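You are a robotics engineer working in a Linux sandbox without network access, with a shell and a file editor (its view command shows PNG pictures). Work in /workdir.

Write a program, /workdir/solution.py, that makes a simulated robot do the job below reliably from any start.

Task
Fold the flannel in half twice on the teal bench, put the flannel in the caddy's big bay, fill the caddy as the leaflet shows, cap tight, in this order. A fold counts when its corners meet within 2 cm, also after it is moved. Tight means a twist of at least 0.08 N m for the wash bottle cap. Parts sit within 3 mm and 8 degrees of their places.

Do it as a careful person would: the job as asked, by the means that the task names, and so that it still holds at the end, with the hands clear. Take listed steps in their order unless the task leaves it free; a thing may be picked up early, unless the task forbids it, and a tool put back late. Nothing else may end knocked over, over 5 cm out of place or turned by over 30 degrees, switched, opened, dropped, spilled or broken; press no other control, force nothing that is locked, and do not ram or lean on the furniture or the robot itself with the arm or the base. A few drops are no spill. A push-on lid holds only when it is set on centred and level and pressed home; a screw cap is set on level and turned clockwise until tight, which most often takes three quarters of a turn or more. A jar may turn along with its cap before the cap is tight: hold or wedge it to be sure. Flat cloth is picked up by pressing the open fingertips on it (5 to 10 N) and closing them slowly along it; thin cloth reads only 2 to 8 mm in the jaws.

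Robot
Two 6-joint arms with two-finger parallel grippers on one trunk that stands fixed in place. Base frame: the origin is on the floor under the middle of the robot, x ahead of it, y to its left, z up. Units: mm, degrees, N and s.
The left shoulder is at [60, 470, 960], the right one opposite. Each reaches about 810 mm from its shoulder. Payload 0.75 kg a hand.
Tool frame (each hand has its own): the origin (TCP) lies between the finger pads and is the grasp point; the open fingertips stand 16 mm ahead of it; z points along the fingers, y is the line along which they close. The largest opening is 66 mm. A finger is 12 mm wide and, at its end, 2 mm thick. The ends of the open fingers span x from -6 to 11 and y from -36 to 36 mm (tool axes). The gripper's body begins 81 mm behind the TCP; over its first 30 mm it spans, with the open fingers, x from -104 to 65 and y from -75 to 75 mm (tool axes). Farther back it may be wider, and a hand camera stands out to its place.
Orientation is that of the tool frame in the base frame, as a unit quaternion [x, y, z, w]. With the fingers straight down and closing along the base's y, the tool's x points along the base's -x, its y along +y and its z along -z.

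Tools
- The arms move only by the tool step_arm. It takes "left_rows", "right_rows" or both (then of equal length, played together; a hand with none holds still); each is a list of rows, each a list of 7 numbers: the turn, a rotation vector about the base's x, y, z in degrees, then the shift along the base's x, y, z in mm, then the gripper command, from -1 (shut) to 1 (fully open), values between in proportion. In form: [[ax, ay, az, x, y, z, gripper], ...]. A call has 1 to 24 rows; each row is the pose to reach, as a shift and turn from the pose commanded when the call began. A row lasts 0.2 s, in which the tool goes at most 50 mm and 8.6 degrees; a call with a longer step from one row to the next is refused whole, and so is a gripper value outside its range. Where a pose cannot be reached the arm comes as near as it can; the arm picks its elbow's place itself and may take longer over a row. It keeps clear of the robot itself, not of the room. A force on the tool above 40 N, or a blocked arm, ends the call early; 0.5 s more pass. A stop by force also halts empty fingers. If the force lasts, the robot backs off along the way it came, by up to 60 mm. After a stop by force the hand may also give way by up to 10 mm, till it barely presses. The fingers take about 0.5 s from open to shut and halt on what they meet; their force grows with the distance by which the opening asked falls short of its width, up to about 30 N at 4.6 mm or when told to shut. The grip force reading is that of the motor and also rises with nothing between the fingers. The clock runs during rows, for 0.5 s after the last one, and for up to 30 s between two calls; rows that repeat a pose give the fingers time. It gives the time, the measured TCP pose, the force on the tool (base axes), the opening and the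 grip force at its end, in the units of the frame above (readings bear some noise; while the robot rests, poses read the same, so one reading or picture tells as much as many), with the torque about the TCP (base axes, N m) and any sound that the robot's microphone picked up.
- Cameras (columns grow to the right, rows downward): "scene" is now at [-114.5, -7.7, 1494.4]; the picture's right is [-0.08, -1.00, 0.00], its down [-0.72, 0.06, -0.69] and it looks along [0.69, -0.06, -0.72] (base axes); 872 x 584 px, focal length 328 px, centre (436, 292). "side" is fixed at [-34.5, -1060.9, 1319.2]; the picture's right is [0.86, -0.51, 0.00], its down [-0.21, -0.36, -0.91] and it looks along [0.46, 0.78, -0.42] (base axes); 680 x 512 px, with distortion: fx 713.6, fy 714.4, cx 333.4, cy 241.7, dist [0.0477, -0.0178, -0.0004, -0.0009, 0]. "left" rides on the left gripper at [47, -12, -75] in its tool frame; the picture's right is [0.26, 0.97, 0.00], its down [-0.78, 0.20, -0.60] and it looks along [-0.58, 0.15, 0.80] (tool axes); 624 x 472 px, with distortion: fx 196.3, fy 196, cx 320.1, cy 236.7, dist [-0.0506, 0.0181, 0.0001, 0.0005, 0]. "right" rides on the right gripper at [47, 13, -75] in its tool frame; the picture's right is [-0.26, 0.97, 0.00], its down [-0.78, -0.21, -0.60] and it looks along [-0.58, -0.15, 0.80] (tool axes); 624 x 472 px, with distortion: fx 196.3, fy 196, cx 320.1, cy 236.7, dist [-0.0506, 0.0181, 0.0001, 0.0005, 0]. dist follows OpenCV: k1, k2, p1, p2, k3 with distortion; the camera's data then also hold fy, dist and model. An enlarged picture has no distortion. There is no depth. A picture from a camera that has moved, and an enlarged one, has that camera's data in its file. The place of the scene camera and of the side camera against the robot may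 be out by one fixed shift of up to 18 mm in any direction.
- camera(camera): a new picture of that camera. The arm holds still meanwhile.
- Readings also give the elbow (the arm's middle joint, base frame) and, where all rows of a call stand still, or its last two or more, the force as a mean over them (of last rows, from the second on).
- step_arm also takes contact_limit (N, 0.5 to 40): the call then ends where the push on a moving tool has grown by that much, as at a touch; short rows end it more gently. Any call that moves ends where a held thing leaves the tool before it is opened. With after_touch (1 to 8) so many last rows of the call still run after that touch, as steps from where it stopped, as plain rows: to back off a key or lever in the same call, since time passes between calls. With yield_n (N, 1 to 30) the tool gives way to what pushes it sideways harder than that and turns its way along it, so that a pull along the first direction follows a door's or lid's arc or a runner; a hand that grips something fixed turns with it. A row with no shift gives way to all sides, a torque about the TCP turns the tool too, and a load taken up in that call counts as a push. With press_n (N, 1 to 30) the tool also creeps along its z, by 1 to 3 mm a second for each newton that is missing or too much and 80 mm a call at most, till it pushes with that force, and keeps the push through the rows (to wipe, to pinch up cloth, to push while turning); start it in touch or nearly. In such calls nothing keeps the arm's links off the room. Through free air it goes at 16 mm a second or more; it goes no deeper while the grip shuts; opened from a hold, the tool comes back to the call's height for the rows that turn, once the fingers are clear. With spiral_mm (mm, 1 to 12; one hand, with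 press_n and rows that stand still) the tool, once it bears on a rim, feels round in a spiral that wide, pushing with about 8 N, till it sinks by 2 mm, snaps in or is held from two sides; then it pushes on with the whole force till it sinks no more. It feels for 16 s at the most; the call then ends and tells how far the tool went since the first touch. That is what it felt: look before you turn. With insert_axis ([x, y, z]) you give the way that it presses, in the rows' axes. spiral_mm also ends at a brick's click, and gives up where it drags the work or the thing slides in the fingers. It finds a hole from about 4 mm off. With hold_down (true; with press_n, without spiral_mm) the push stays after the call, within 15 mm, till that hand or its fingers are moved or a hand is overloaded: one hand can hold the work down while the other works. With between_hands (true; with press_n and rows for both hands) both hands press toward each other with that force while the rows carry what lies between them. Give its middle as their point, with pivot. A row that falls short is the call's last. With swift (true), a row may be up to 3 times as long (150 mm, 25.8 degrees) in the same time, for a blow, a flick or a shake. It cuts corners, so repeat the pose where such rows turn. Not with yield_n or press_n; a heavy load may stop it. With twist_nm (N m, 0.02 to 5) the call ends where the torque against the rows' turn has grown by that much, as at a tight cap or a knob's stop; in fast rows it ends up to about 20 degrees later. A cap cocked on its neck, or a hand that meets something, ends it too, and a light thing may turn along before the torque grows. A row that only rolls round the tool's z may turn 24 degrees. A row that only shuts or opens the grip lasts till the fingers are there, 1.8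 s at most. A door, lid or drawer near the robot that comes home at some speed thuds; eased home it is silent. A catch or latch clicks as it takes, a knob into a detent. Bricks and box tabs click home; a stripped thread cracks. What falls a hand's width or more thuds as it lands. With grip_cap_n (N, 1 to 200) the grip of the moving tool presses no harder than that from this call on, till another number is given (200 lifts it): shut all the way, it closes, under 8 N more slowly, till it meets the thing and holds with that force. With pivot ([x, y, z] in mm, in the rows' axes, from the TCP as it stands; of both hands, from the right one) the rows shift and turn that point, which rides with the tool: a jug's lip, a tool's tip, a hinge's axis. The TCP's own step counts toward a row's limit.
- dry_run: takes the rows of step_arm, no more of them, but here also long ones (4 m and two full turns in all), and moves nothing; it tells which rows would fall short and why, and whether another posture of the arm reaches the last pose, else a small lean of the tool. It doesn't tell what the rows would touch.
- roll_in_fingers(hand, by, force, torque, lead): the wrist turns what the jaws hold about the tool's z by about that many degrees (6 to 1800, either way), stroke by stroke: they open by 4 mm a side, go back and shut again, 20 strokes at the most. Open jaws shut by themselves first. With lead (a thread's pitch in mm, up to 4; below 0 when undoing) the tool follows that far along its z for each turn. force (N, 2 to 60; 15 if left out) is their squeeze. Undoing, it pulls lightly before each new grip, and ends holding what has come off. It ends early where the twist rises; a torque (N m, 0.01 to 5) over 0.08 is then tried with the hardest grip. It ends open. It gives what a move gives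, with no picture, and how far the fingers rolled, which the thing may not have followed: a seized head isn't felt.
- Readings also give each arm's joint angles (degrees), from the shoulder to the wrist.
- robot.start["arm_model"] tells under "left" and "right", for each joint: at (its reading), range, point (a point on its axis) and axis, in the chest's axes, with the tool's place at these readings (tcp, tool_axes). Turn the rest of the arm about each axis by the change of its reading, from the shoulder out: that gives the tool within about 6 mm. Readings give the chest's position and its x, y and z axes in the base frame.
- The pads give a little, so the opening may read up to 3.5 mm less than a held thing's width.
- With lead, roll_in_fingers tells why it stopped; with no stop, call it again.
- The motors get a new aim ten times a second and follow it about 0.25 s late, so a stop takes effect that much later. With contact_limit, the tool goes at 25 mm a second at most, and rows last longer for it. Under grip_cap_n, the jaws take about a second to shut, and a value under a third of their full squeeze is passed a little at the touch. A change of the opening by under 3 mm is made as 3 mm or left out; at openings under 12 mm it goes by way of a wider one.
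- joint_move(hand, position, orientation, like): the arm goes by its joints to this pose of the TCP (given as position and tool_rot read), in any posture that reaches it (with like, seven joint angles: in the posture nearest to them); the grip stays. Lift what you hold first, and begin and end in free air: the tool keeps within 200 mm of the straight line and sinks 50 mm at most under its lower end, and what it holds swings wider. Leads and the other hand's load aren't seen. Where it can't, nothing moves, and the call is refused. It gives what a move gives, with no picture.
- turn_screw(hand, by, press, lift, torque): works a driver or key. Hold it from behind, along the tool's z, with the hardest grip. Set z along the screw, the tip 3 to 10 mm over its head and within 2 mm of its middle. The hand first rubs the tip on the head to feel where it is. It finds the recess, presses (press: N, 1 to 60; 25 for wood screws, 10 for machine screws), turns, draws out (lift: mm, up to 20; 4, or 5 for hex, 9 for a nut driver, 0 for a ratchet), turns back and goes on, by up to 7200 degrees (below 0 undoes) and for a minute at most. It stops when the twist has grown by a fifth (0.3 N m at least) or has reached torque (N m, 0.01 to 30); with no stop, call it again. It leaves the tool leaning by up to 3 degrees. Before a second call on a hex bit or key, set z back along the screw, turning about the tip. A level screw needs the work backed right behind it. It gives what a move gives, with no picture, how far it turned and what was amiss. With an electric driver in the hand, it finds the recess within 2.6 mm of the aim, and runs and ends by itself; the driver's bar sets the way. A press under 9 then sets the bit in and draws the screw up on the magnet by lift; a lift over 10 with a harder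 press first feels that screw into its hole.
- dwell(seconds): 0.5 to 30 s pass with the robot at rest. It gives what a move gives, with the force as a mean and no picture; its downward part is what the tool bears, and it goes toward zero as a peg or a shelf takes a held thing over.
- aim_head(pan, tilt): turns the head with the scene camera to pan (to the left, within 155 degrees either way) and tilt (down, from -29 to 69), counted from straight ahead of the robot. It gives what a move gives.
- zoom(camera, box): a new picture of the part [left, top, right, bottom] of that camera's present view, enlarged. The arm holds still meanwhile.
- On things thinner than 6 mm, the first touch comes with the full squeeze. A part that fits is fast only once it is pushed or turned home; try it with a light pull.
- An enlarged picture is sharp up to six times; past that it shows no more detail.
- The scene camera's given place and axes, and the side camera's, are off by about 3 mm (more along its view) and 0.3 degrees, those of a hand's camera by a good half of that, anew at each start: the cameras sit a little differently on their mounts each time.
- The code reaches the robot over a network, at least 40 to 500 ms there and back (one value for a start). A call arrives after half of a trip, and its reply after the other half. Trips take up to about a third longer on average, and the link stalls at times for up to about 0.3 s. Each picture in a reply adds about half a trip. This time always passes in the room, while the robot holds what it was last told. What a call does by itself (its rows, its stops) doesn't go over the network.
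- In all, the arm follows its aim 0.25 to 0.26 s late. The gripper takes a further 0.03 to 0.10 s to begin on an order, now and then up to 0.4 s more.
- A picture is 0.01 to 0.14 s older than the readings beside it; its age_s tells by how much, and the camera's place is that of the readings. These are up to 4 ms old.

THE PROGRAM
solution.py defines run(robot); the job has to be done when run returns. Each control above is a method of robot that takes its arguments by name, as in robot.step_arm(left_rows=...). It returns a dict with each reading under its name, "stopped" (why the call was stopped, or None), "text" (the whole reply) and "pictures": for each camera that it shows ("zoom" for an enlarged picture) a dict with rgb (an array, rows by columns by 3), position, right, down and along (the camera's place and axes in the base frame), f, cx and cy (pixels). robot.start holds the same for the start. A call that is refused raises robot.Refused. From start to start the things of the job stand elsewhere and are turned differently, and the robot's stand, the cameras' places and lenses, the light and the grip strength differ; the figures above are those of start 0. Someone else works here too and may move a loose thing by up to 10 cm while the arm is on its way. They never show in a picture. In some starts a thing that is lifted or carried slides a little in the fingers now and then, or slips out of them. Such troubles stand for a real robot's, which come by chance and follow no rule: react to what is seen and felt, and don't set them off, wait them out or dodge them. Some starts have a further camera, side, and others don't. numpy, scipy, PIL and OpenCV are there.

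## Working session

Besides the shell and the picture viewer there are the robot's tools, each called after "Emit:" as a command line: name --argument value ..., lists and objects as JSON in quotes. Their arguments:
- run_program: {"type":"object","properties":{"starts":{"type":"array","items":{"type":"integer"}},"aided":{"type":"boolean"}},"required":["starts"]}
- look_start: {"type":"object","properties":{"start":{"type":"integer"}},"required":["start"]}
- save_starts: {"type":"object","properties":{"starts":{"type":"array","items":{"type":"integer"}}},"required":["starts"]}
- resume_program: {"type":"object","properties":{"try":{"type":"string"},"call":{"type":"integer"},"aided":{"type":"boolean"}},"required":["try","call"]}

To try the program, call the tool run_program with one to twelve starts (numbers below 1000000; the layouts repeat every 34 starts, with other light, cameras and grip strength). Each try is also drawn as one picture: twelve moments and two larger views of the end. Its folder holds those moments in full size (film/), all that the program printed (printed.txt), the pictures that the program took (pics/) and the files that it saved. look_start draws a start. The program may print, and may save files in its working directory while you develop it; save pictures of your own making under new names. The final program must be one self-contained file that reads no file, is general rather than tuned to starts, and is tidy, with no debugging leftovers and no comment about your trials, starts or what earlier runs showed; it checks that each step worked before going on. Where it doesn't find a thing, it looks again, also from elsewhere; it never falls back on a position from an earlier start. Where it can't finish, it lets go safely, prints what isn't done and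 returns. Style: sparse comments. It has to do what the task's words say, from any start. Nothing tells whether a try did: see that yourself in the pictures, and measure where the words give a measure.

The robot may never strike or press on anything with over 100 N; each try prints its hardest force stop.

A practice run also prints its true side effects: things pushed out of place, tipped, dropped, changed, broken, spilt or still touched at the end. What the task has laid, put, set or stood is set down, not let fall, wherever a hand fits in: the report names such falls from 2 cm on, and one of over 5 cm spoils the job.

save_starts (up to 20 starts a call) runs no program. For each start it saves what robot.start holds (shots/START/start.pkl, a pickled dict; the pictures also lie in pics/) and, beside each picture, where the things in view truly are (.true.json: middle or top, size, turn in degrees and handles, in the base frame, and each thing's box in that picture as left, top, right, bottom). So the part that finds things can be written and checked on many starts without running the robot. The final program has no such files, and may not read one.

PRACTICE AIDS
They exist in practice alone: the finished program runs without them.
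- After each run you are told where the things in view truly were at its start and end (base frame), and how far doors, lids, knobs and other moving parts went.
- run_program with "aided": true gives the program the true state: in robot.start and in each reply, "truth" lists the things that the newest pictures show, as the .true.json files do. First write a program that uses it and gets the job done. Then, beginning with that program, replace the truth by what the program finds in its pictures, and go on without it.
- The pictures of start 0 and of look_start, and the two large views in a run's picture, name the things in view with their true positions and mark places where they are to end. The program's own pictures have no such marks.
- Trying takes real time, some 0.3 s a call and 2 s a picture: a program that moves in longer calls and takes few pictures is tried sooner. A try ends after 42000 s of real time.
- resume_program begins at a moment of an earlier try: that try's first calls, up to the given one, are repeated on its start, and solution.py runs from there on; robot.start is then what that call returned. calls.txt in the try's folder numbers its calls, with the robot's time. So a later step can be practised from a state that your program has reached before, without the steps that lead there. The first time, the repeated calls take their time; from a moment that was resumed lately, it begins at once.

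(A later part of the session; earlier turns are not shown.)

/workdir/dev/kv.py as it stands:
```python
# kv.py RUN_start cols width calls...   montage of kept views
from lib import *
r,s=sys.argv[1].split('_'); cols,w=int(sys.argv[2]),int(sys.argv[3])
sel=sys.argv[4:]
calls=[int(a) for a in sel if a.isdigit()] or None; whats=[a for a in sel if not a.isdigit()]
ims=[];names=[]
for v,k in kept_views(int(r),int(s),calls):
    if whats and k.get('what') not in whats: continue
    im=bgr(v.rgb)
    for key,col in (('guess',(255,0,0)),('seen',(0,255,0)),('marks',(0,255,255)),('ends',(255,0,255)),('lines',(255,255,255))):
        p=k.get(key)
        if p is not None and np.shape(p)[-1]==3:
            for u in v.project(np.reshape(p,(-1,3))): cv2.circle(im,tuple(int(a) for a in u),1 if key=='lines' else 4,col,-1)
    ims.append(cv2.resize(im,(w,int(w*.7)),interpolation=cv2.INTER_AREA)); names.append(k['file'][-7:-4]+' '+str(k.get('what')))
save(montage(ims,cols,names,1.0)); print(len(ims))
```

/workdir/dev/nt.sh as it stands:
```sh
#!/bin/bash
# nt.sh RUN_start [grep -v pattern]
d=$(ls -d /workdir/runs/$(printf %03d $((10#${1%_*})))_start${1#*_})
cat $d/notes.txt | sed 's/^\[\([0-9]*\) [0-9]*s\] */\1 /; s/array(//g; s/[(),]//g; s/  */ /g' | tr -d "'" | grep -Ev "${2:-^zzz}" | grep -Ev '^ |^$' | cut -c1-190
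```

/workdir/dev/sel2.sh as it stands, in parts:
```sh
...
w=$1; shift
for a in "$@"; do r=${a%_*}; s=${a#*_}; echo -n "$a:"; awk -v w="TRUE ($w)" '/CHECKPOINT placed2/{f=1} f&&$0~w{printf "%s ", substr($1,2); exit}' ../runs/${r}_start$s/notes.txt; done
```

View /workdir/tmp/a.png

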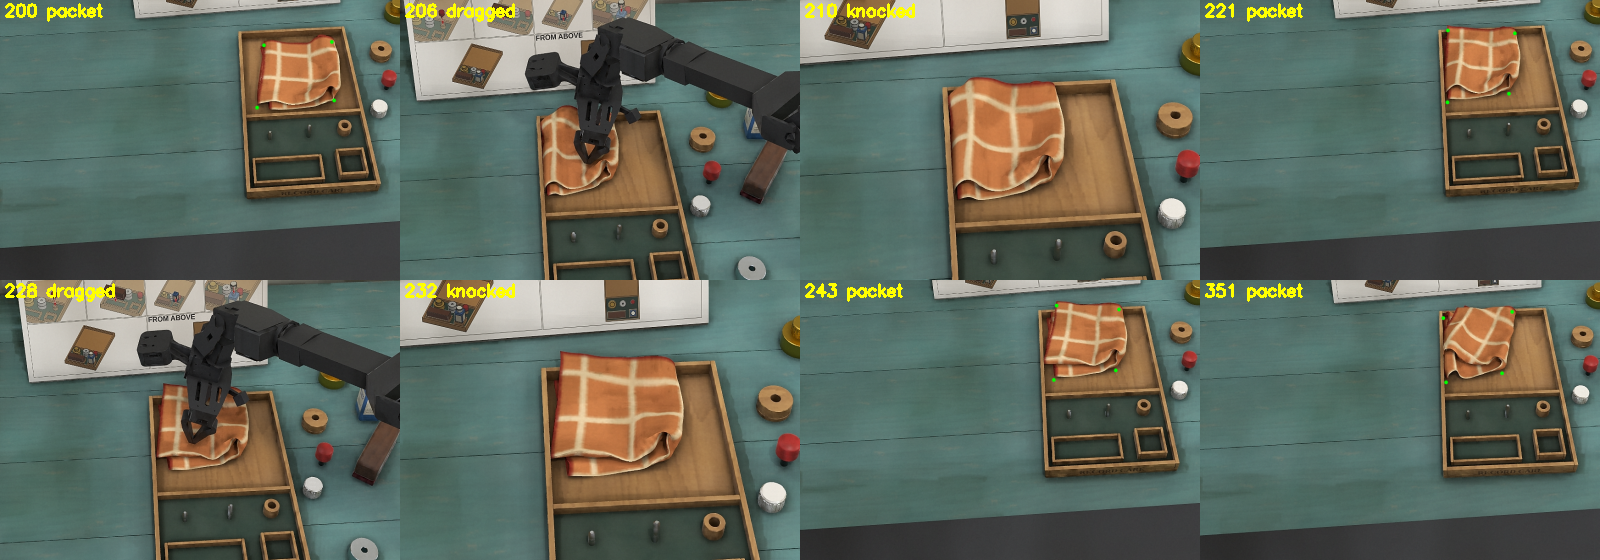

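```bash
cd /workdir/dev && for s in 2040 2041 2043 2045 2047 2048 2054 2057 2060 2065 2067; do echo == $s; ./nt.sh 212_$s 'zzz' | awk '/CHECKPOINT inside/{f=1} f' | grep -E 'TRUE (knocked|packet)|top corner|stowed \[' | sed 's/AB.*max/max/; s/TRUE //' ; done
```

```text
== 2040
220 knocked [[591 25 9] [590 25 13] [591 24 10] [591 22 11]] top 36.00 max 4
231 packet [[592 25 9] [590 25 14] [592 23 12] [591 22 11]] top 36.00 max 5
231 top corner 189.94 True
231 stowed [144.73 125.32] [-49.73 -27.41 0. ] [101.28 95.91 0. ]
== 2041
248 knocked [[591 71 9] [592 74 29] [591 73 27] [592 73 10]] top 39.00 max 20
259 packet [[592 73 9] [588 74 14] [587 73 12] [592 75 11]] top 29.00 max 6
259 top corner 187.52 False
270 knocked [[592 74 9] [587 74 14] [585 73 13] [592 74 10]] top 32.00 max 8
281 packet [[593 75 9] [589 75 14] [586 75 12] [593 75 11]] top 29.00 max 8
281 top corner 185.34 False
294 knocked [[592 75 9] [588 76 20] [584 76 16] [592 76 11]] top 37.00 max 12
305 packet [[593 77 9] [587 77 18] [584 77 12] [593 77 11]] top 36.00 max 11
305 top corner 188.18 True
305 stowed [143.96 122.92] [-49.87 -24.97 0. ] [101.91 96.32 0. ]
== 2043
220 knocked [[649 8 9] [642 33 11] [641 33 9] [644 32 9]] top 40.00 max 26
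231 packet [[649 8 9] [640 33 11] [641 33 10] [644 32 9]] top 37.00 max 27
231 top corner 179.03 True
231 stowed [133.89 122.13] [-50.93 -32.21 0. ] [104.91 96.08 0. ]
== 2045
227 knocked [[680 -76 9] [688 -81 11] [687 -78 9] [668 -74 11]] top 41.00 max 21
238 packet [[680 -76 10] [688 -90 11] [688 -85 9] [668 -74 10]] top 42.00 max 26
238 top corner 185.93 False
249 knocked [[687 -75 9] [688 -75 13] [687 -74 12] [677 -74 9]] top 40.00 max 12
260 packet [[687 -76 11] [688 -86 15] [687 -81 14] [679 -74 11]] top 39.00 max 16
260 top corner 187.04 False
273 knocked [[687 -74 9] [688 -79 9] [686 -75 9] [678 -74 9]] top 38.00 max 11
284 packet [[686 -81 12] [688 -90 12] [686 -86 9] [677 -74 9]] top 38.00 max 20
284 top corner 182.06 False
294 knocked [[686 -74 14] [688 -77 9] [687 -74 9] [677 -74 9]] top 45.00 max 11
305 packet [[687 -85 13] [688 -90 9] [687 -86 9] [678 -77 11]] top 41.00 max 17
305 top corner 182.00 False
316 knocked [[686 -74 18] [688 -75 9] [687 -74 9] [677 -74 9]] top 40.00 max 13
327 packet [[686 -84 14] [688 -86 10] [687 -82 10] [677 -74 10]] top 39.00 max 16
327 top corner 186.08 True
327 stowed [145.04 135.95] [-49.06 -36.9 0. ] [101.97 95.02 0. ]
== 2047
223 knocked [[537 25 9] [529 26 14] [526 26 12] [533 26 11]] top 43.00 max 11
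234 packet [[537 25 9] [530 26 14] [527 26 12] [533 26 11]] top 32.00 max 10
234 top corner 183.96 False
245 knocked [[537 25 9] [532 26 12] [528 26 11] [534 26 9]] top 39.00 max 9
256 packet [[534 11 14] [522 23 13] [521 22 11] [527 22 10]] top 28.00 max 17
256 top corner 173.02 False
266 knocked [[538 24 11] [530 27 12] [528 26 10] [534 26 9]] top 38.00 max 10
277 packet [[538 24 14] [529 28 16] [528 26 16] [533 28 13]] top 35.00 max 10
277 top corner 186.48 True
277 stowed [133.37 128.15] [-50.38 -31.15 0. ] [97.61 95.87 0. ]
== 2048
217 knocked [[643 -82 9] [643 -82 12] [643 -82 10] [633 -82 9]] top 36.00 max 10
228 packet [[643 -83 9] [643 -82 18] [643 -83 16] [632 -82 10]] top 33.00 max 14
228 top corner 192.94 False
239 knocked [[643 -82 9] [643 -82 12] [642 -82 10] [636 -82 9]] top 33.00 max 8
250 packet [[643 -87 9] [643 -86 16] [643 -87 14] [635 -82 10]] top 29.00 max 11
250 top corner 185.99 False
261 knocked [[643 -89 9] [643 -82 13] [643 -84 12] [639 -82 13]] top 30.00 max 9
272 packet [[643 -94 9] [643 -87 16] [643 -87 14] [638 -85 9]] top 29.00 max 10
272 top corner 186.01 False
283 knocked [[643 -90 9] [643 -82 14] [643 -84 12] [640 -82 15]] top 29.00 max 10
294 packet [[643 -90 9] [643 -85 18] [643 -84 17] [639 -82 13]] top 29.00 max 10
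294 top corner 190.98 False
304 knocked [[643 -87 9] [643 -82 16] [641 -82 14] [631 -82 9]] top 31.00 max 14
315 packet [[643 -88 9] [643 -82 16] [643 -82 13] [632 -82 9]] top 30.00 max 13
315 top corner 191.01 True
315 stowed [146.26 135.75] [-50.28 -38.62 0. ] [100. 95.09 0. ]
== 2054
593 knocked [[591 -77 9] [591 -74 11] [591 -75 9] [584 -77 12]] top 40.00 max 8
604 packet [[593 -85 11] [593 -76 19] [593 -78 14] [587 -87 13]] top 38.00 max 14
604 top corner 191.56 True
604 stowed [146.09 122.36] [-50.01 -24.32 0. ] [103.94 94.36 0. ]
== 2057
219 knocked [[593 -17 9] [593 -17 16] [593 -17 14] [581 -17 9]] top 38.00 max 14
230 packet [[595 -21 9] [595 -18 17] [595 -21 17] [583 -18 11]] top 34.00 max 14
230 top corner 192.11 False
240 knocked [[596 -17 9] [596 -17 14] [596 -17 12] [584 -17 9]] top 36.00 max 13
251 packet [[597 -17 9] [597 -19 21] [597 -20 18] [585 -17 11]] top 35.00 max 16
251 top corner 196.09 False
262 knocked [[596 -19 9] [596 -17 15] [596 -18 13] [584 -17 9]] top 36.00 max 13
273 packet [[596 -19 9] [596 -18 20] [596 -19 17] [584 -17 10]] top 36.00 max 16
273 top corner 195.78 True
273 stowed [143.54 130.75] [-50.58 -32.75 0. ] [102. 95.77 0. ]
== 2060
219 knocked [[643 26 9] [642 26 13] [638 26 12] [637 26 11]] top 34.00 max 6
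230 packet [[643 26 9] [643 26 16] [639 26 12] [637 26 11]] top 34.00 max 8
230 top corner 197.02 False
243 knocked [[643 25 9] [642 26 14] [640 26 12] [638 26 10]] top 43.00 max 6
254 packet [[643 25 9] [643 26 14] [641 26 12] [639 26 11]] top 40.00 max 5
254 top corner 190.92 False
267 knocked [[643 25 9] [643 26 13] [641 26 12] [640 26 10]] top 40.00 max 4
278 packet [[643 26 9] [643 26 17] [641 26 15] [640 26 11]] top 40.00 max 8
278 top corner 193.00 True
278 stowed [136.22 129.77] [-42.25 -29.74 0. ] [108.91 95.95 0. ]
== 2065
220 knocked [[646 -72 9] [646 -71 13] [644 -71 11] [645 -71 9]] top 40.00 max 4
231 packet [[646 -73 9] [646 -72 13] [644 -72 12] [645 -72 10]] top 40.00 max 4
231 top corner 188.00 False
241 knocked [[646 -75 9] [646 -72 14] [646 -72 12] [646 -72 10]] top 43.00 max 6
252 packet [[647 -77 9] [646 -73 14] [647 -73 12] [647 -73 11]] top 41.00 max 6
252 top corner 187.61 False
262 knocked [[647 -75 9] [647 -72 13] [645 -72 12] [647 -72 10]] top 38.00 max 5
273 packet [[647 -76 9] [646 -72 14] [645 -72 12] [647 -73 11]] top 36.00 max 6
273 top corner 187.99 True
273 stowed [142.97 131.05] [-45.02 -33.07 0. ] [100.98 95.04 0. ]
== 2067
221 knocked [[645 -25 9] [638 -25 17] [633 -25 12] [639 -25 11]] top 42.00 max 12
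232 packet [[645 -25 9] [638 -25 14] [633 -25 13] [640 -25 11]] top 38.00 max 13
232 top corner 184.02 True
232 stowed [138.83 127.17] [-50.99 -30.06 0. ] [100.98 95.16 0. ]
```

```bash
cd /workdir/dev && ./nt.sh 212_2043 'settle|slid|line|follow|raised|outline' | awk '$1>=85 && $1<=216' | grep -E 'TRUE|ridge|knock|squared|tips|bite' ; python3 kv.py 212_2043 4 400 pinched 112 134 sided 154 191 208 231
```

```text
85 TRUE flannel [[590 228 3] [289 200 1] [285 194 1] [586 219 1]] top 14.00 AB 10 DC 7 max 307
94 tips [left [-0.27 1.64 0.62] right [ 0.11 -1.06 0.28]]
96 TRUE gathered [[578 225 3] [311 208 2] [307 204 1] [574 216 1]] top 22.00 AB 10 DC 6 max 272
99 TRUE pinched [[578 227 3] [313 207 2] [308 202 1] [575 218 1]] top 25.00 AB 10 DC 7 max 271
100 ridge left 3.30 [-37.0 50.2]
101 ridge right 3.00 [-49.7 42.5]
103 TRUE lifted [[446 220 28] [422 209 33] [425 196 23] [428 210 30]] top 179.00 AB 21 DC 17 max 32
112 TRUE flannel [[374 237 1] [344 214 3] [344 210 1] [358 219 2]] top 30.00 AB 24 DC 4 max 40
113 TRUE packet [[374 237 1] [344 214 3] [344 210 1] [358 219 2]] top 30.00 AB 24 DC 4 max 40
134 TRUE packet [[329 108 1] [357 73 2] [357 75 1] [349 94 3]] top 28.00 AB 24 DC 2 max 45
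134 knock 169.20 -11.63 -173.13
144 TRUE sided [[383 59 1] [385 41 3] [387 42 1] [385 44 3]] top 32.00 AB 15 DC 3 max 18
154 TRUE packet [[377 55 1] [385 41 3] [387 41 1] [382 41 1]] top 32.00 AB 15 DC 3 max 17
154 squared 121.48
154 CHECKPOINT squared
155 TRUE packet [[377 55 1] [385 41 3] [387 41 1] [382 41 1]] top 32.00 AB 15 DC 3 max 17
172 TRUE packet [[342 210 1] [316 177 2] [316 172 1] [333 190 2]] top 30.00 AB 22 DC 5 max 46
191 TRUE packet [[464 237 1] [429 256 2] [425 254 1] [444 240 3]] top 32.00 AB 20 DC 5 max 43
195 tips [70.51 7.43 1.74] -0.88
196 bite 5.90
198 TRUE scooped [[458 250 1] [420 269 2] [417 268 1] [438 254 3]] top 80.00 AB 20 DC 3 max 45
201 TRUE hauled [[647 66 1] [614 99 2] [612 98 1] [617 90 1]] top 101.00 AB 38 DC 2 max 47
203 TRUE hauled [[634 -6 9] [598 18 11] [596 17 9] [602 13 9]] top 42.00 AB 37 DC 3 max 44
208 TRUE packet [[634 -6 9] [598 18 10] [597 17 9] [603 13 9]] top 36.00 AB 36 DC 2 max 44
208 knock 147.01 -152.82 -186.54
216 TRUE dragged [[649 8 9] [642 33 11] [641 33 9] [645 32 9]] top 39.00 AB 24 DC 2 max 26Traceback (most recent call last):
  File "/workdir/dev/kv.py", line 15, in <module>
    save(montage(ims,cols,names,1.0)); print(len(ims))
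         ~~~~~~~^^^^^^^^^^^^^^^^^^^^
  File "/workdir/tools_m.py", line 3, in montage
    h=max(i.shape[0] for i in ims); w=max(i.shape[1] for i in ims)
ValueError: max() iterable argument is empty
```

View /workdir/tmp/a.png

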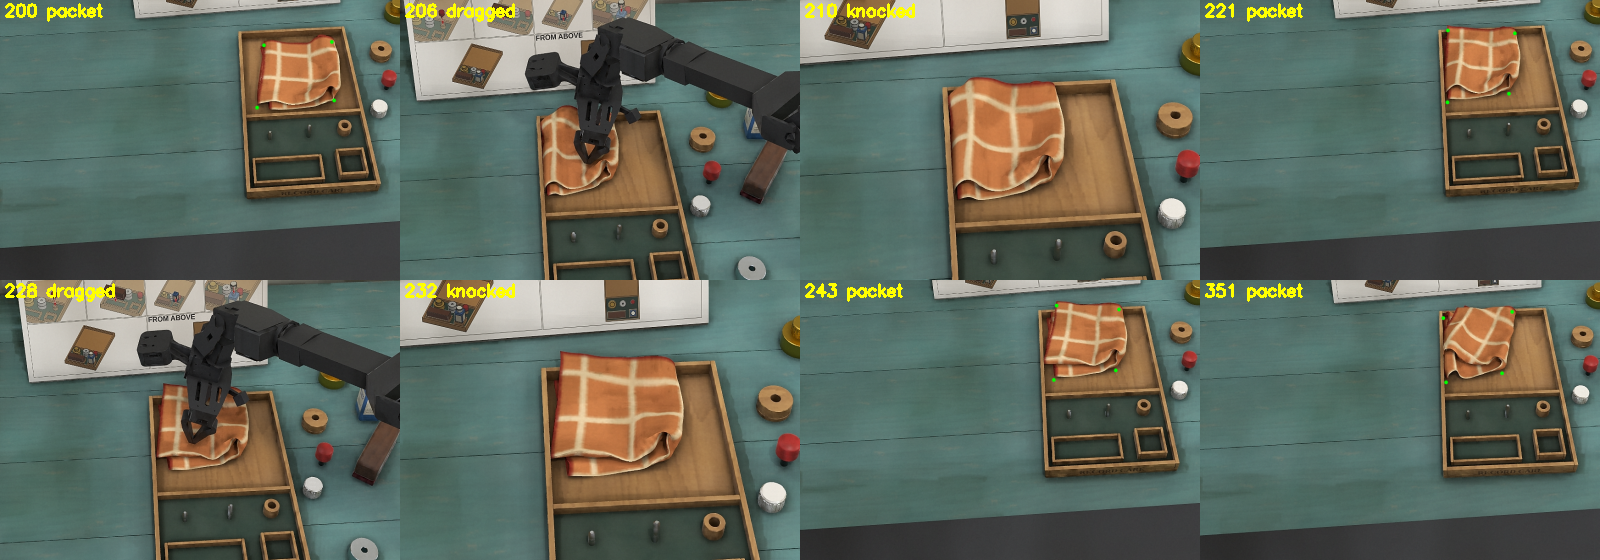

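```bash
cd /workdir; ls dev; cat dev/hs.py; cat src/f_flannel.py
```

```text
ba.pkl
ba.py
bore.py
cad.py
calls.py
capv.py
cc.py
corners.py
cw.py
dips.py
dry.py
dry2.py
ed.py
eh.sh
em.py
em2.py
ends.py
f1.py
fin.py
fits.py
fl0.py
fl1.py
fl2.py
fl3.py
fs.py
geo0.py
hang.py
harness.py
hem.py
hem2.py
hh.py
hs.py
kc.py
kc2.py
kin0.py
kv.py
kv2.py
kv3.py
lay.py
leaf.py
lib.py
mid.py
nose.py
nt.sh
ov.py
p0.py
p1.py
p2.py
p3.py
p4.py
p5.py
p6.py
p7.py
p8.py
p9.py
pin.py
pinpath.py
pk.py
q2.py
q3.py
q4.py
q5.py
red.py
red2.py
red3.py
red4.py
rest.py
rv.py
sel2.sh
st.py
stag.py
stiff.py
sum.py
t1.py
t2.py
t3.py
t4.py
t5.py
t53.py
t6.py
t_hide.py
tips.py
top.py
var.sh
vg.sh
vh.sh
vo.sh
vs.sh
vt.sh
vw.sh
vx.sh
x.py
zc.py
zp.py
zs.py
# hs.py RUN.. : offsets (side, along) of layers 2,3,4 against the bottom one: before the scoop | after the haul | at the end (with z of top)
import sys,glob,re,numpy as np,ast
for a in sys.argv[1:]:
  for d in sorted(glob.glob('/workdir/runs/%s'%(a.replace('_','_start') if '_' in a else a+'_*'))):
    try: L=open(d+'/notes.txt').read().split('\n')
    except OSError: continue
    S=[];mark=None;w=''
    for l in L:
        m=re.match(r'\[(\d+) \d+s\] *(.*)',l)
        if not m: continue
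        n,t=m.groups()
        if t.startswith('packet '): head=float(t.split()[-2])
        elif t.startswith('crease'): mark=len(S); w=t.split()[-1][:3]
        elif t.startswith('TRUE packet'):
            P=np.array(ast.literal_eval(t[t.index('['):t.rindex(']')+1]),float)[[0,3,2,1]]; c,s=np.cos(np.radians(head)),np.sin(np.radians(head))
            Q=(P-P[0])[:,:2]@np.array([[c,-s],[s,c]])
            S.append('a%3d%3d%3d s%3d%3d%3d z%2d m%2s'%(*Q[1:,1].round(),*Q[1:,0].round(),np.ptp(P[:,2]),t.split()[-1]))
    if mark and len(S)>mark: print('%-14s'%d.split('/')[-1],S[mark-1],'|%s|'%w,S[mark],'|%d|'%(len(S)-mark-1),S[-1])
# ---------------------------------------------------------------- seeing the flannel

HALF = 151.5
SQUARE = np.array([[-1, 1, 0], [-1, -1, 0], [1, -1, 0], [1, 1, 0]], float)


def redness(view):
    way, strength, _ = tones(view)
    return strength * np.cos(way * DEG)


def flannel_points(view, low, high, height, least=0.45, step=1.0):
    """The points of the bench's plan that the flannel covers within these bounds."""
    plan = Plan(low, high, step)
    red, valid = plan.warp(view, BENCH + height, redness(view))
    labels, count = ndimage.label(closed(ndimage.binary_opening((red > least) & valid), 7 / step))
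    sizes = np.bincount(labels.ravel())[1:]
    points = plan.xy[labels == sizes.argmax() + 1] if count else np.zeros((0, 2))
    return np.c_[points, np.full(len(points), BENCH)]


class Outline:
    """The flannel's outline: its pose, half sizes, and corners from near left round by near right."""

    def __init__(self, points):
        middle, size, turn = cv2.minAreaRect(points[:, :2].astype(np.float32))
        local = apply(inv(flat_pose(*middle, wrap(turn, 90))), points)
        self.points, self.half = points, np.ptp(local, axis=0) / 2
        self.corners, self.steady = points[(local @ SQUARE.T).argmax(0)], False

    @property
    def yaw(self):
        near_left, near_right, far_right, far_left = self.corners
        return heading(far_left + far_right - near_left - near_right + np.cross(near_left + far_left - near_right - far_right, UP))

    @property
    def T(self):
        return flat_pose(*self.corners.mean(0)[:2], self.yaw)

    def measures(self, short, long, within):
        return np.abs(2 * np.sort(self.half[:2]) - (short, long)).max() < within

    def folded_corner(self, out=45):
        """For the packet: a frame where its creases meet, with x toward the open side and y toward the loose ends.
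        The second crease is taken so far out from its middle."""
        x, y, _ = apply(inv(self.T), self.points).T
        return self.T @ pose((x[np.abs(y - 38) < 6].min(), y[np.abs(x - out) < 10].min(), 0))

    def creases_from(self, corner):
        """For the packet with its loose corners at this frame: how far back along its x and y the creases lie."""
        x, y, _ = -apply(inv(corner), self.points).T
        return vec(x[np.abs(y - y.min() - 35) < 8].max(), y[np.abs(x - x.min() - 42) < 8].max())

    def turn_to_hems(self, red):
        """For the packet: renumbers the corners so that the loose ones, where the points' redness shows the hems, come last."""
        def hem(out, along):
            return np.median([red[(np.abs(along - at) < 3) & (out > 40)].max(initial=0) for at in range(-45, 46, 9)])

        x, y, _ = apply(inv(self.T), self.points).T
        quarters = round((45 - heading(np.sign([hem(x, y) - hem(-x, y), hem(y, x) - hem(-y, x)]))) / 90)
        self.corners, self.half[:2] = np.roll(self.corners, quarters, 0), np.roll(self.half[:2], quarters)

    def complete(self):
        """Makes up, from the other three, a corner of the open flannel whose tip is hidden."""
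        excess = self.corners.T @ (1, -1, 1, -1)
        for k in (0, 2):
            if excess @ unit(self.corners[k - 2] - self.corners[k]) > 3:
                self.corners[k] -= excess


def line_near(view, guess, ahead, within):
    """Where a cream line that runs square to ahead passes near guess; None if none shows."""
    steps = np.arange(-within - 8, within + 8.1, 0.5)
    pixels = view.project(guess + steps[:, None, None] * ahead + np.arange(-12, 13)[:, None] * np.cross(UP, ahead))
    red = np.ma.masked_array(view.pick(redness(view), pixels), ~view.sees(pixels, 1))
    profile = np.ma.median(np.ma.masked_less(red, 0.1), 1)
    dips = ndimage.gaussian_filter1d((np.ma.median(profile) - profile).filled(0), 4) * (np.abs(steps) <= within)
    near = (dips > dips.max() / 2) & (np.abs(steps - steps[dips.argmax()]) < 8)
    return guess + ahead * steps[near].mean() if dips.max() > 0.12 else None
```

```bash
cd /workdir/dev && cat > rg.py <<'EOF'
# rg.py : ridge measures of fold 2 against the raw fold's offsets
import sys,glob,re,numpy as np,ast
seen=set()
for d in sorted(glob.glob('/workdir/runs/*_start*')):
    if int(d.split('/')[-1][:3])<int(sys.argv[1]): continue
    try: L=open(d+'/notes.txt').read().split('\n')
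    except OSError: continue
    on=False;R={};pre=None;out=None;ms=[];n=0
    for l in L:
        m=re.match(r'\[(\d+) \d+s\] *(.*)',l)
        if not m: continue
        t=m.group(2)
        if t.startswith('CHECKPOINT placed2'): on=True
        if t.startswith('TRUE flannel') or t.startswith('TRUE packet'):
            P=np.array(ast.literal_eval(t[t.index('['):t.rindex(']')+1]),float)[[0,3,2,1]]
            if not on: pre=P
            elif out is None and len(R)==2: out=P
            last=t.split()[-1]
        if t.startswith('CHECKPOINT squared'): ms.append(last)
        if on and t.startswith('ridge'):
            w=t.split(); R[w[1]]=(float(w[2]),ast.literal_eval(t[t.index('['):])); n+=1
    if out is None: continue
    def f(s):
        w,(a,b)=R[s]
        return '%s w%4.1f %s'%(s[0].upper(),w,'   ?     ' if None in (a,b) else 'o%3d g%3d'%(round((a+b)/2),b-a))
    Q=(out[0]-out[1:])
    line=' '.join([f('left'),f('right'),'n%d'%n,'pre %3d %3d'%(pre[0,1]-pre[1,1],pre[3,1]-pre[2,1]),'| a%3d%3d%3d s%3d%3d%3d'%(*Q[:,0],*Q[:,1])])
    if line in seen: continue
    seen.add(line); print(d.split('/')[-1].replace('start','').ljust(9),line,'|',*ms,last)
EOF
python3 rg.py 160
```

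```text
162_0     L w 2.2 o  3 g 89 R w 2.9    ?      n2 pre  11   3 | a-22 26 21 s 96 33  3 | 73 78
162_12    L w 3.0 o  6 g 85 R w 1.8    ?      n2 pre  11   5 | a  5 19 15 s 15 21 16 | 6 15
162_14    L w 7.8 o  0 g 92 R w 3.7 o  0 g 88 n2 pre  11   2 | a 11 16 15 s 16 23 16 | 7 22
162_27    L w 6.1 o  0 g 89 R w 2.2    ?      n2 pre  13   2 | a  2 12  9 s 20 -5 -8 | 29 26
162_4     L w 7.0 o  5 g 90 R w 8.9    ?      n2 pre  11   2 | a  6 13 11 s  8  5 -1 | 4 9
162_7     L w 4.4 o  4 g 88 R w 3.6 o -8 g 82 n2 pre  13   3 | a  4 14 12 s  5 -3 -7 | 7 22
162_8     L w 3.9 o  5 g 92 R w 3.5 o  1 g 90 n2 pre  14   2 | a 15 21 21 s 18 23 18 | 9 13
162_9     L w 6.5 o  2 g 90 R w 1.8    ?      n2 pre  13   3 | a  3 11  6 s 11 -8-15 | 19 27
164_0     L w 5.8 o  3 g 89 R w 8.6    ?      n2 pre  11   4 | a 19 25 24 s 18 18 16 | 13 6
164_14    L w 3.1 o  2 g 90 R w 2.0 o -1 g 84 n2 pre  10  12 | a  2 29 15 s 24 27 14 | 16 28
164_15    L w 3.2    ?      R w 2.1 o  2 g 93 n2 pre  14  14 | a  1 30 13 s 19 15  2 | 26 20
164_2     L w 5.9 o  2 g 89 R w 2.6 o -4 g 87 n2 pre  11   1 | a 11 15 14 s 18 19 11 | 7 10
164_27    L w 6.2 o  3 g 93 R w 2.9 o  1 g 83 n2 pre  11   3 | a  8 15 14 s 17 18 14 | 13 24
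164_5     L w 3.1 o -2 g 90 R w 2.5 o  4 g 83 n2 pre  11   1 | a  7 18 16 s 13 16 13 | 12 4
164_6     L w 6.4 o  2 g 93 R w 2.0 o  0 g 98 n2 pre  10   3 | a  9 14 11 s 14 10 14 | 10 41
164_7     L w 6.1    ?      R w 2.7 o -4 g 74 n2 pre  11   5 | a  5 12 11 s  7 12 10 | 7 32
164_9     L w 6.5 o  2 g 94 R w 2.2    ?      n2 pre  11   3 | a  8 22 20 s 22  0  0 | 28 15
168_0     L w 4.3 o  1 g 90 R w 8.3 o  2 g 83 n2 pre  10   5 | a 14 19 18 s 17 26 23 | 12 7
168_14    L w 6.5 o  2 g 93 R w 2.0 o -2 g 95 n2 pre   9   0 | a 14 20 18 s 19  4  7 | 20 11
168_15    L w 3.1 o  2 g 87 R w 1.8 o -4 g 95 n2 pre  12   7 | a  7 19 12 s 15 17 13 | 7 19
168_16    L w 2.9 o  5 g 90 R w 2.9 o  0 g 99 n2 pre  10   6 | a  6 32 32 s 18 17  9 | 17 22
168_2     L w 2.9    ?      R w 2.9 o  1 g 71 n2 pre  10   4 | a  9 26 21 s 13 21 23 | 14 14
168_27    L w 3.0 o  2 g 86 R w 1.9 o -1 g 99 n2 pre  10   4 | a  9 24 19 s 16 20 26 | 24 9
168_5     L w 3.4 o  5 g 90 R w 2.2 o  0 g100 n2 pre  10   5 | a 13 23 21 s 13 17 24 | 7 12
168_6     L w 2.6 o  5 g 87 R w 2.9 o -7 g 79 n2 pre  10   5 | a 13 28 25 s 16 17 10 | 5 21
168_7     L w 3.4 o  7 g 87 R w 2.0 o -4 g 96 n2 pre  10   3 | a  8 21 17 s 15 18 18 | 10 5
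168_9     L w 4.7 o  1 g 91 R w 2.2    ?      n2 pre   9   3 | a  4 13 12 s 13  4  3 | 7 5
176_1     L w 3.0 o  4 g 86 R w 2.7 o -5 g 88 n2 pre   9   5 | a  7 18 18 s 18 22 20 | 6 6
176_10    L w 6.4 o -2 g 87 R w 3.2 o -3 g 82 n2 pre  10   4 | a 10 16 14 s 16 23 16 | 9 9
176_11    L w 3.4 o  5 g 86 R w 2.3 o  2 g 95 n2 pre  10   6 | a  7 22 15 s 15 17 17 | 13 8
176_12    L w 3.0 o  6 g 88 R w 2.0 o -4 g 95 n2 pre  10   5 | a  8 26 20 s 12 22 22 | 12 9
176_13    L w 2.7 o  6 g 88 R w 2.0 o -7 g 91 n2 pre  11   4 | a  7 24 19 s 17 13  8 | 12 9
176_17    L w 6.0 o  6 g 91 R w 1.8 o -3 g 92 n2 pre  11   4 | a 15 20 17 s 19  5  4 | 11 9
176_19    L w 4.1    ?      R w 8.2 o -2 g 93 n2 pre  11   4 | a 13 19 17 s 10 11  7 | 7 4
176_21    L w 2.7 o  5 g 88 R w 2.9 o -2 g 86 n2 pre   9   6 | a 10 28 26 s 15 18 12 | 13 9
176_25    L w 3.0 o  1 g 88 R w 2.8 o -5 g 83 n2 pre   9   4 | a  8 22 20 s 17 20 15 | 9 10
176_3     L w 3.2 o  2 g 86 R w 3.2 o  3 g 76 n2 pre  11   6 | a  1 34 31 s 10  1  3 | 16 4
176_4     L w 3.4 o  6 g 88 R w 2.9 o  1 g 67 n2 pre  11   5 | a 10 23 18 s 18 17 15 | 13 6
176_8     L w 3.0 o  4 g 89 R w 2.2 o -4 g 97 n2 pre   9   3 | a  8 24 18 s 16  9 10 | 7 5
185_1025  L w 3.2 o  3 g 87 R w 3.2 o  3 g 76 n2 pre   9   6 | a  6 19 20 s 12 13 15 | 12 8
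185_1035  L w 3.1    ?      R w 8.7 o -6 g 90 n2 pre  13   7 | a 17 34 25 s 14  7  4 | 22 7
185_1038  L w 5.0    ?      R w 2.8 o -6 g 88 n3 pre  10   4 | a 25 52 56 s 26 21 19 | 33 26
185_1042  L w 3.6 o  1 g 88 R w 3.5 o -6 g 85 n2 pre  12   7 | a  9 16 16 s 16 25 20 | 8 10
212_2040  L w 2.7 o  2 g 85 R w 1.8 o  0 g101 n2 pre   8   5 | a  8 28 18 s 11  8  5 | 17 5
212_2041  L w 3.1 o  6 g 86 R w 8.4    ?      n2 pre  11   6 | a  7 21 18 s 15 30 30 | 14 11
212_2042  L w 3.0 o  7 g 88 R w 3.0 o  2 g 70 n2 pre  10   3 | a  1 16 13 s 11 12 13 | 5 65
212_2043  L w 3.3 o  7 g 87 R w 3.0 o -4 g 92 n2 pre   9   6 | a 16 30 30 s 18 27 23 | 17 27
212_2045  L w 3.2 o  3 g 88 R w 2.1 o  0 g101 n2 pre   8   5 | a  7 19 11 s 12  1  0 | 12 16
212_2047  L w 2.9 o  4 g 88 R w 3.1 o  2 g 75 n2 pre   9   5 | a  8 22 19 s 17 30 32 | 10 10
212_2048  L w 3.0 o  4 g 89 R w 2.1 o  0 g102 n2 pre  11   5 | a  9 20 13 s 16  4  3 | 17 13
212_2054  L w 3.4 o -1 g 89 R w 2.0 o  5 g 90 n2 pre   8   1 | a 14 24 23 s 14  9 13 | 17 14
212_2057  L w 4.3    ?      R w 1.9    ?      n2 pre  11   4 | a 20 27 27 s 21  8  7 | 15 16
212_2060  L w 2.7 o  6 g 88 R w 2.0 o -2 g 81 n2 pre  10   6 | a  4 18  7 s 13 11  4 | 10 8
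212_2065  L w 6.2 o -1 g 88 R w 2.5 o -8 g 77 n2 pre  11   4 | a  4 11 11 s  6  8  6 | 8 6
212_2067  L w 3.1 o  4 g 88 R w 2.0    ?      n2 pre  10   4 | a 10 21 16 s 10 18 16 | 9 13
```

```bash
cd /workdir/dev && python3 kv.py 212_2043 4 400 112 154 172 191 201 208 216 220
```

```text
8
```

View /workdir/tmp/a.png

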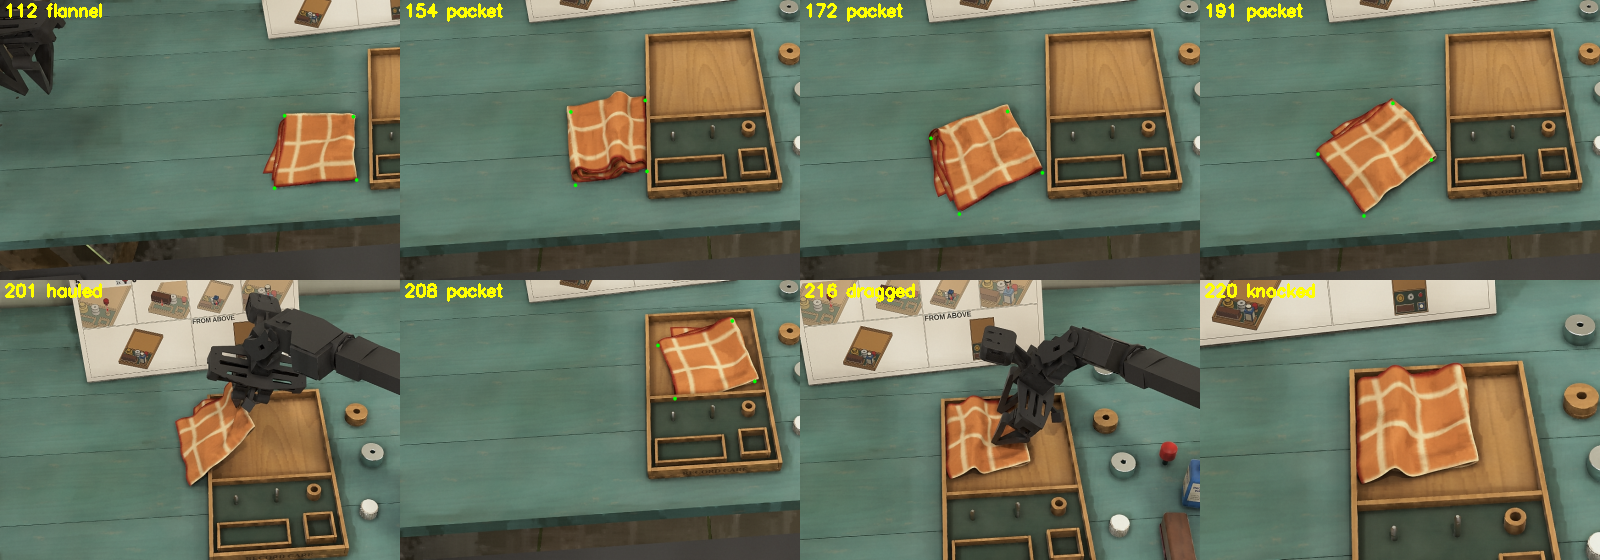

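```bash
cd /workdir/dev && cat > kb.py <<'EOF'
# kb.py : before each bay knock: outline length, layer offsets | after
import sys,glob,re,numpy as np,ast
seen=set()
for d in sorted(glob.glob('/workdir/runs/*_start*')):
    if int(d.split('/')[-1][:3]) not in map(int,sys.argv[1:]): continue
    try: L=open(d+'/notes.txt').read().split('\n')
    except OSError: continue
    ins=False;cur=None;bench=''
    for l in L:
        m=re.match(r'\[(\d+) \d+s\] *(.*)',l)
        if not m: continue
        t=m.group(2)
        if t.startswith('CHECKPOINT inside'): ins=True
        if t.startswith('packet '): head=float(t.split()[-2])
        if t.startswith('TRUE packet') or t.startswith('TRUE dragged'):
            P=np.array(ast.literal_eval(t[t.index('['):t.rindex(']')+1]),float)[[0,3,2,1]]
            c,s=np.cos(np.radians(head)),np.sin(np.radians(head))
            if t.startswith('TRUE dragged'): c,s=1,0
            Q=(P-P[0])[:,:2]@np.array([[c,-s],[s,c]])
            txt='a%3d%3d%3d s%3d%3d%3d z%2d top%3d m%2s'%(*Q[1:,1].round(),*Q[1:,0].round(),np.ptp(P[:,2]),float(t.split('top')[1].split()[0]),t.split()[-1])
            if cur and t.startswith('TRUE dragged'):
                print(d.split('/')[-1].replace('start','').ljust(9),cur,'|',txt); break
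        if ins and t.startswith('knock'): cur='L%3d yaw%3d %s'%(float(t.split()[1]),head,txt)
EOF
python3 kb.py 168 176 185 212 | sort -k2,2
```

```text
176_1     L143 yaw -5 a  3 12 14 s -1 -4 -5 z 2 top 38 m15 | a  0  1  2 s  0 -5 -5 z 2 top 38 m 5
168_0     L149 yaw 12 a  9  9  7 s -6-14-12 z 3 top 32 m17 | a  1  2  3 s -5-14-11 z 2 top 39 m14
168_6     L150 yaw 14 a  9 27 28 s-10-12-11 z 3 top 36 m30 | a -4 -1  0 s-20-16-15 z12 top 38 m24
168_7     L150 yaw  8 a  4  8  7 s -5 -7 -6 z 4 top 27 m11 | a  0  2  2 s -2 -4 -3 z 4 top 37 m 5
176_4     L150 yaw  8 a  9  6  7 s -9 -6 -6 z 4 top 30 m13 | a  0 -1  0 s-11 -8 -8 z 4 top 37 m11
176_8     L150 yaw -5 a -6  8  7 s-11 -4 -3 z 2 top 36 m15 | a  0  2  3 s -4  0  0 z 2 top 38 m 5
168_5     L151 yaw 10 a 14  9 11 s-15-17-17 z 3 top 28 m21 | a  1  1  1 s -6 -6 -6 z10 top 37 m12
168_9     L155 yaw  9 a  2 -3 -5 s -8 -1 -1 z 4 top 46 m10 | a  0 -1  0 s -5  0  0 z 3 top 47 m 5
176_3     L160 yaw 13 a -1 32 21 s -5  5 10 z 1 top 41 m34 | a  0  6  6 s  0  0  0 z10 top 44 m12
168_2     L164 yaw  5 a  8 19 -5 s -6-15 -5 z17 top 43 m30 | a  2  2 -1 s -5-12  0 z 7 top 42 m14
176_12    L142 yaw -6 a  6  8  8 s -1 -6 -7 z 4 top 32 m12 | a  2  1  2 s -1 -6 -7 z 3 top 34 m 8
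176_25    L143 yaw  0 a  9 13 14 s-17-17-16 z 6 top 37 m22 | a  0  2  2 s -9-10 -9 z 3 top 32 m10
176_13    L146 yaw  4 a-11  7  8 s -4  0 -1 z 2 top 37 m19 | a -4  2  3 s  0  0  0 z 4 top 36 m 8
176_21    L146 yaw -4 a 10  6 10 s -9  5  4 z 1 top 38 m14 | a  4  2  4 s -8  0  0 z 1 top 39 m 9
168_27    L147 yaw  0 a  9 14 13 s-13-17-17 z 2 top 36 m22 | a -2  0  1 s -6 -9 -9 z 2 top 36 m 9
176_10    L147 yaw  3 a  4  4  5 s -9-14-11 z 5 top 30 m15 | a  0  0  0 s -4 -8 -4 z 5 top 39 m 9
176_17    L147 yaw -3 a  6  2  2 s -8  5  6 z 3 top 30 m15 | a  0  0  0 s -8  1  1 z 3 top 42 m 9
176_19    L147 yaw -3 a  9  8  7 s -3 -6 -5 z 5 top 26 m10 | a  1  1  1 s -3 -5 -4 z 5 top 40 m 6
176_11    L149 yaw 13 a-10-13-18 s -5 -9 -7 z 5 top 36 m20 | a  0  0 -1 s -3 -6 -3 z 4 top 39 m 7
168_14    L155 yaw 10 a 12  4  5 s-15  0 -1 z 5 top 28 m19 | a  2  2  2 s-11  0  0 z 2 top 45 m11
168_16    L157 yaw  1 a-17  8  5 s -2  3  4 z 4 top 35 m25 | a -2  1  2 s -3  1  3 z 6 top 39 m 8
168_15    L161 yaw  6 a  5  7-21 s-14-17 -9 z17 top 45 m34 | a  0  1-10 s-13-16-12 z 7 top 50 m17
212_2057  L143 yaw  0 a 12  9 13 s-16 -1 -1 z 5 top 35 m20 | a -1  0  0 s-12  0  0 z 7 top 39 m14
212_2041  L146 yaw  3 a  8 13 12 s -6-19-18 z 3 top 24 m23 | a  2  2  3 s  1  1  1 z20 top 41 m20
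185_1025  L147 yaw -2 a  7 -1 -2 s -7  5  5 z 4 top 42 m15 | a  0  0  0 s -6  2  2 z 2 top 38 m 8
212_2043  L147 yaw 13 a 26 31 32 s-26-31-30 z 1 top 36 m44 | a 24 25 25 s -4 -8 -7 z 2 top 39 m26
212_2067  L147 yaw  4 a  4  3  4 s -8-15-13 z 4 top 28 m15 | a  0  0  0 s -6-11 -7 z 8 top 43 m11
185_1042  L148 yaw  5 a  8 11  8 s-10-14 -5 z 3 top 40 m18 | a  1  2  2 s -8-11 -2 z 6 top 48 m11
212_2048  L148 yaw -2 a  9  5  5 s-12  1  1 z 6 top 30 m15 | a -1  0  0 s-10  0  0 z 3 top 37 m10
212_2054  L148 yaw -1 a-11 -2 -6 s -3  9  8 z 4 top 46 m15 | a  0  2  3 s -7  0  0 z 3 top 42 m 8
212_2042  L149 yaw -3 a  0 -7 -6 s -6 10  9 z 3 top 43 m18 | a  0 -2 -4 s -4  1  1 z 7 top 47 m 8
212_2047  L149 yaw  5 a  6 11 10 s -7-15-15 z 5 top 29 m19 | a  1  1  1 s -4-11 -8 z 5 top 44 m11
212_2065  L149 yaw -5 a  2  1  1 s -5 -6 -4 z 4 top 27 m 7 | a  1  1  1 s -1 -2  0 z 4 top 39 m 4
212_2060  L151 yaw 16 a  0  1  1 s -8 -7 -2 z 4 top 34 m 8 | a  0  0  0 s -6 -4 -1 z 4 top 35 m 6
212_2040  L155 yaw  6 a-12  9  4 s  1  0  0 z 5 top 41 m21 | a -3 -1  0 s  1  0 -1 z 4 top 38 m 4
185_1035  L166 yaw -3 a 24 44 39 s-14-11-13 z 2 top 34 m46 | a  2  3  4 s -4 -4 -6 z 3 top 45 m 7
212_2045  L170 yaw 13 a  4-39-40 s-10 21 20 z 3 top 46 m53 | a  2 -1 -3 s-12  7  8 z 2 top 39 m21
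185_1038  L177 yaw  0 a 27 64 67 s-29-13-14 z 4 top 45 m69 | a  5 12 14 s-24 -8-10 z 1 top 53 m25
```

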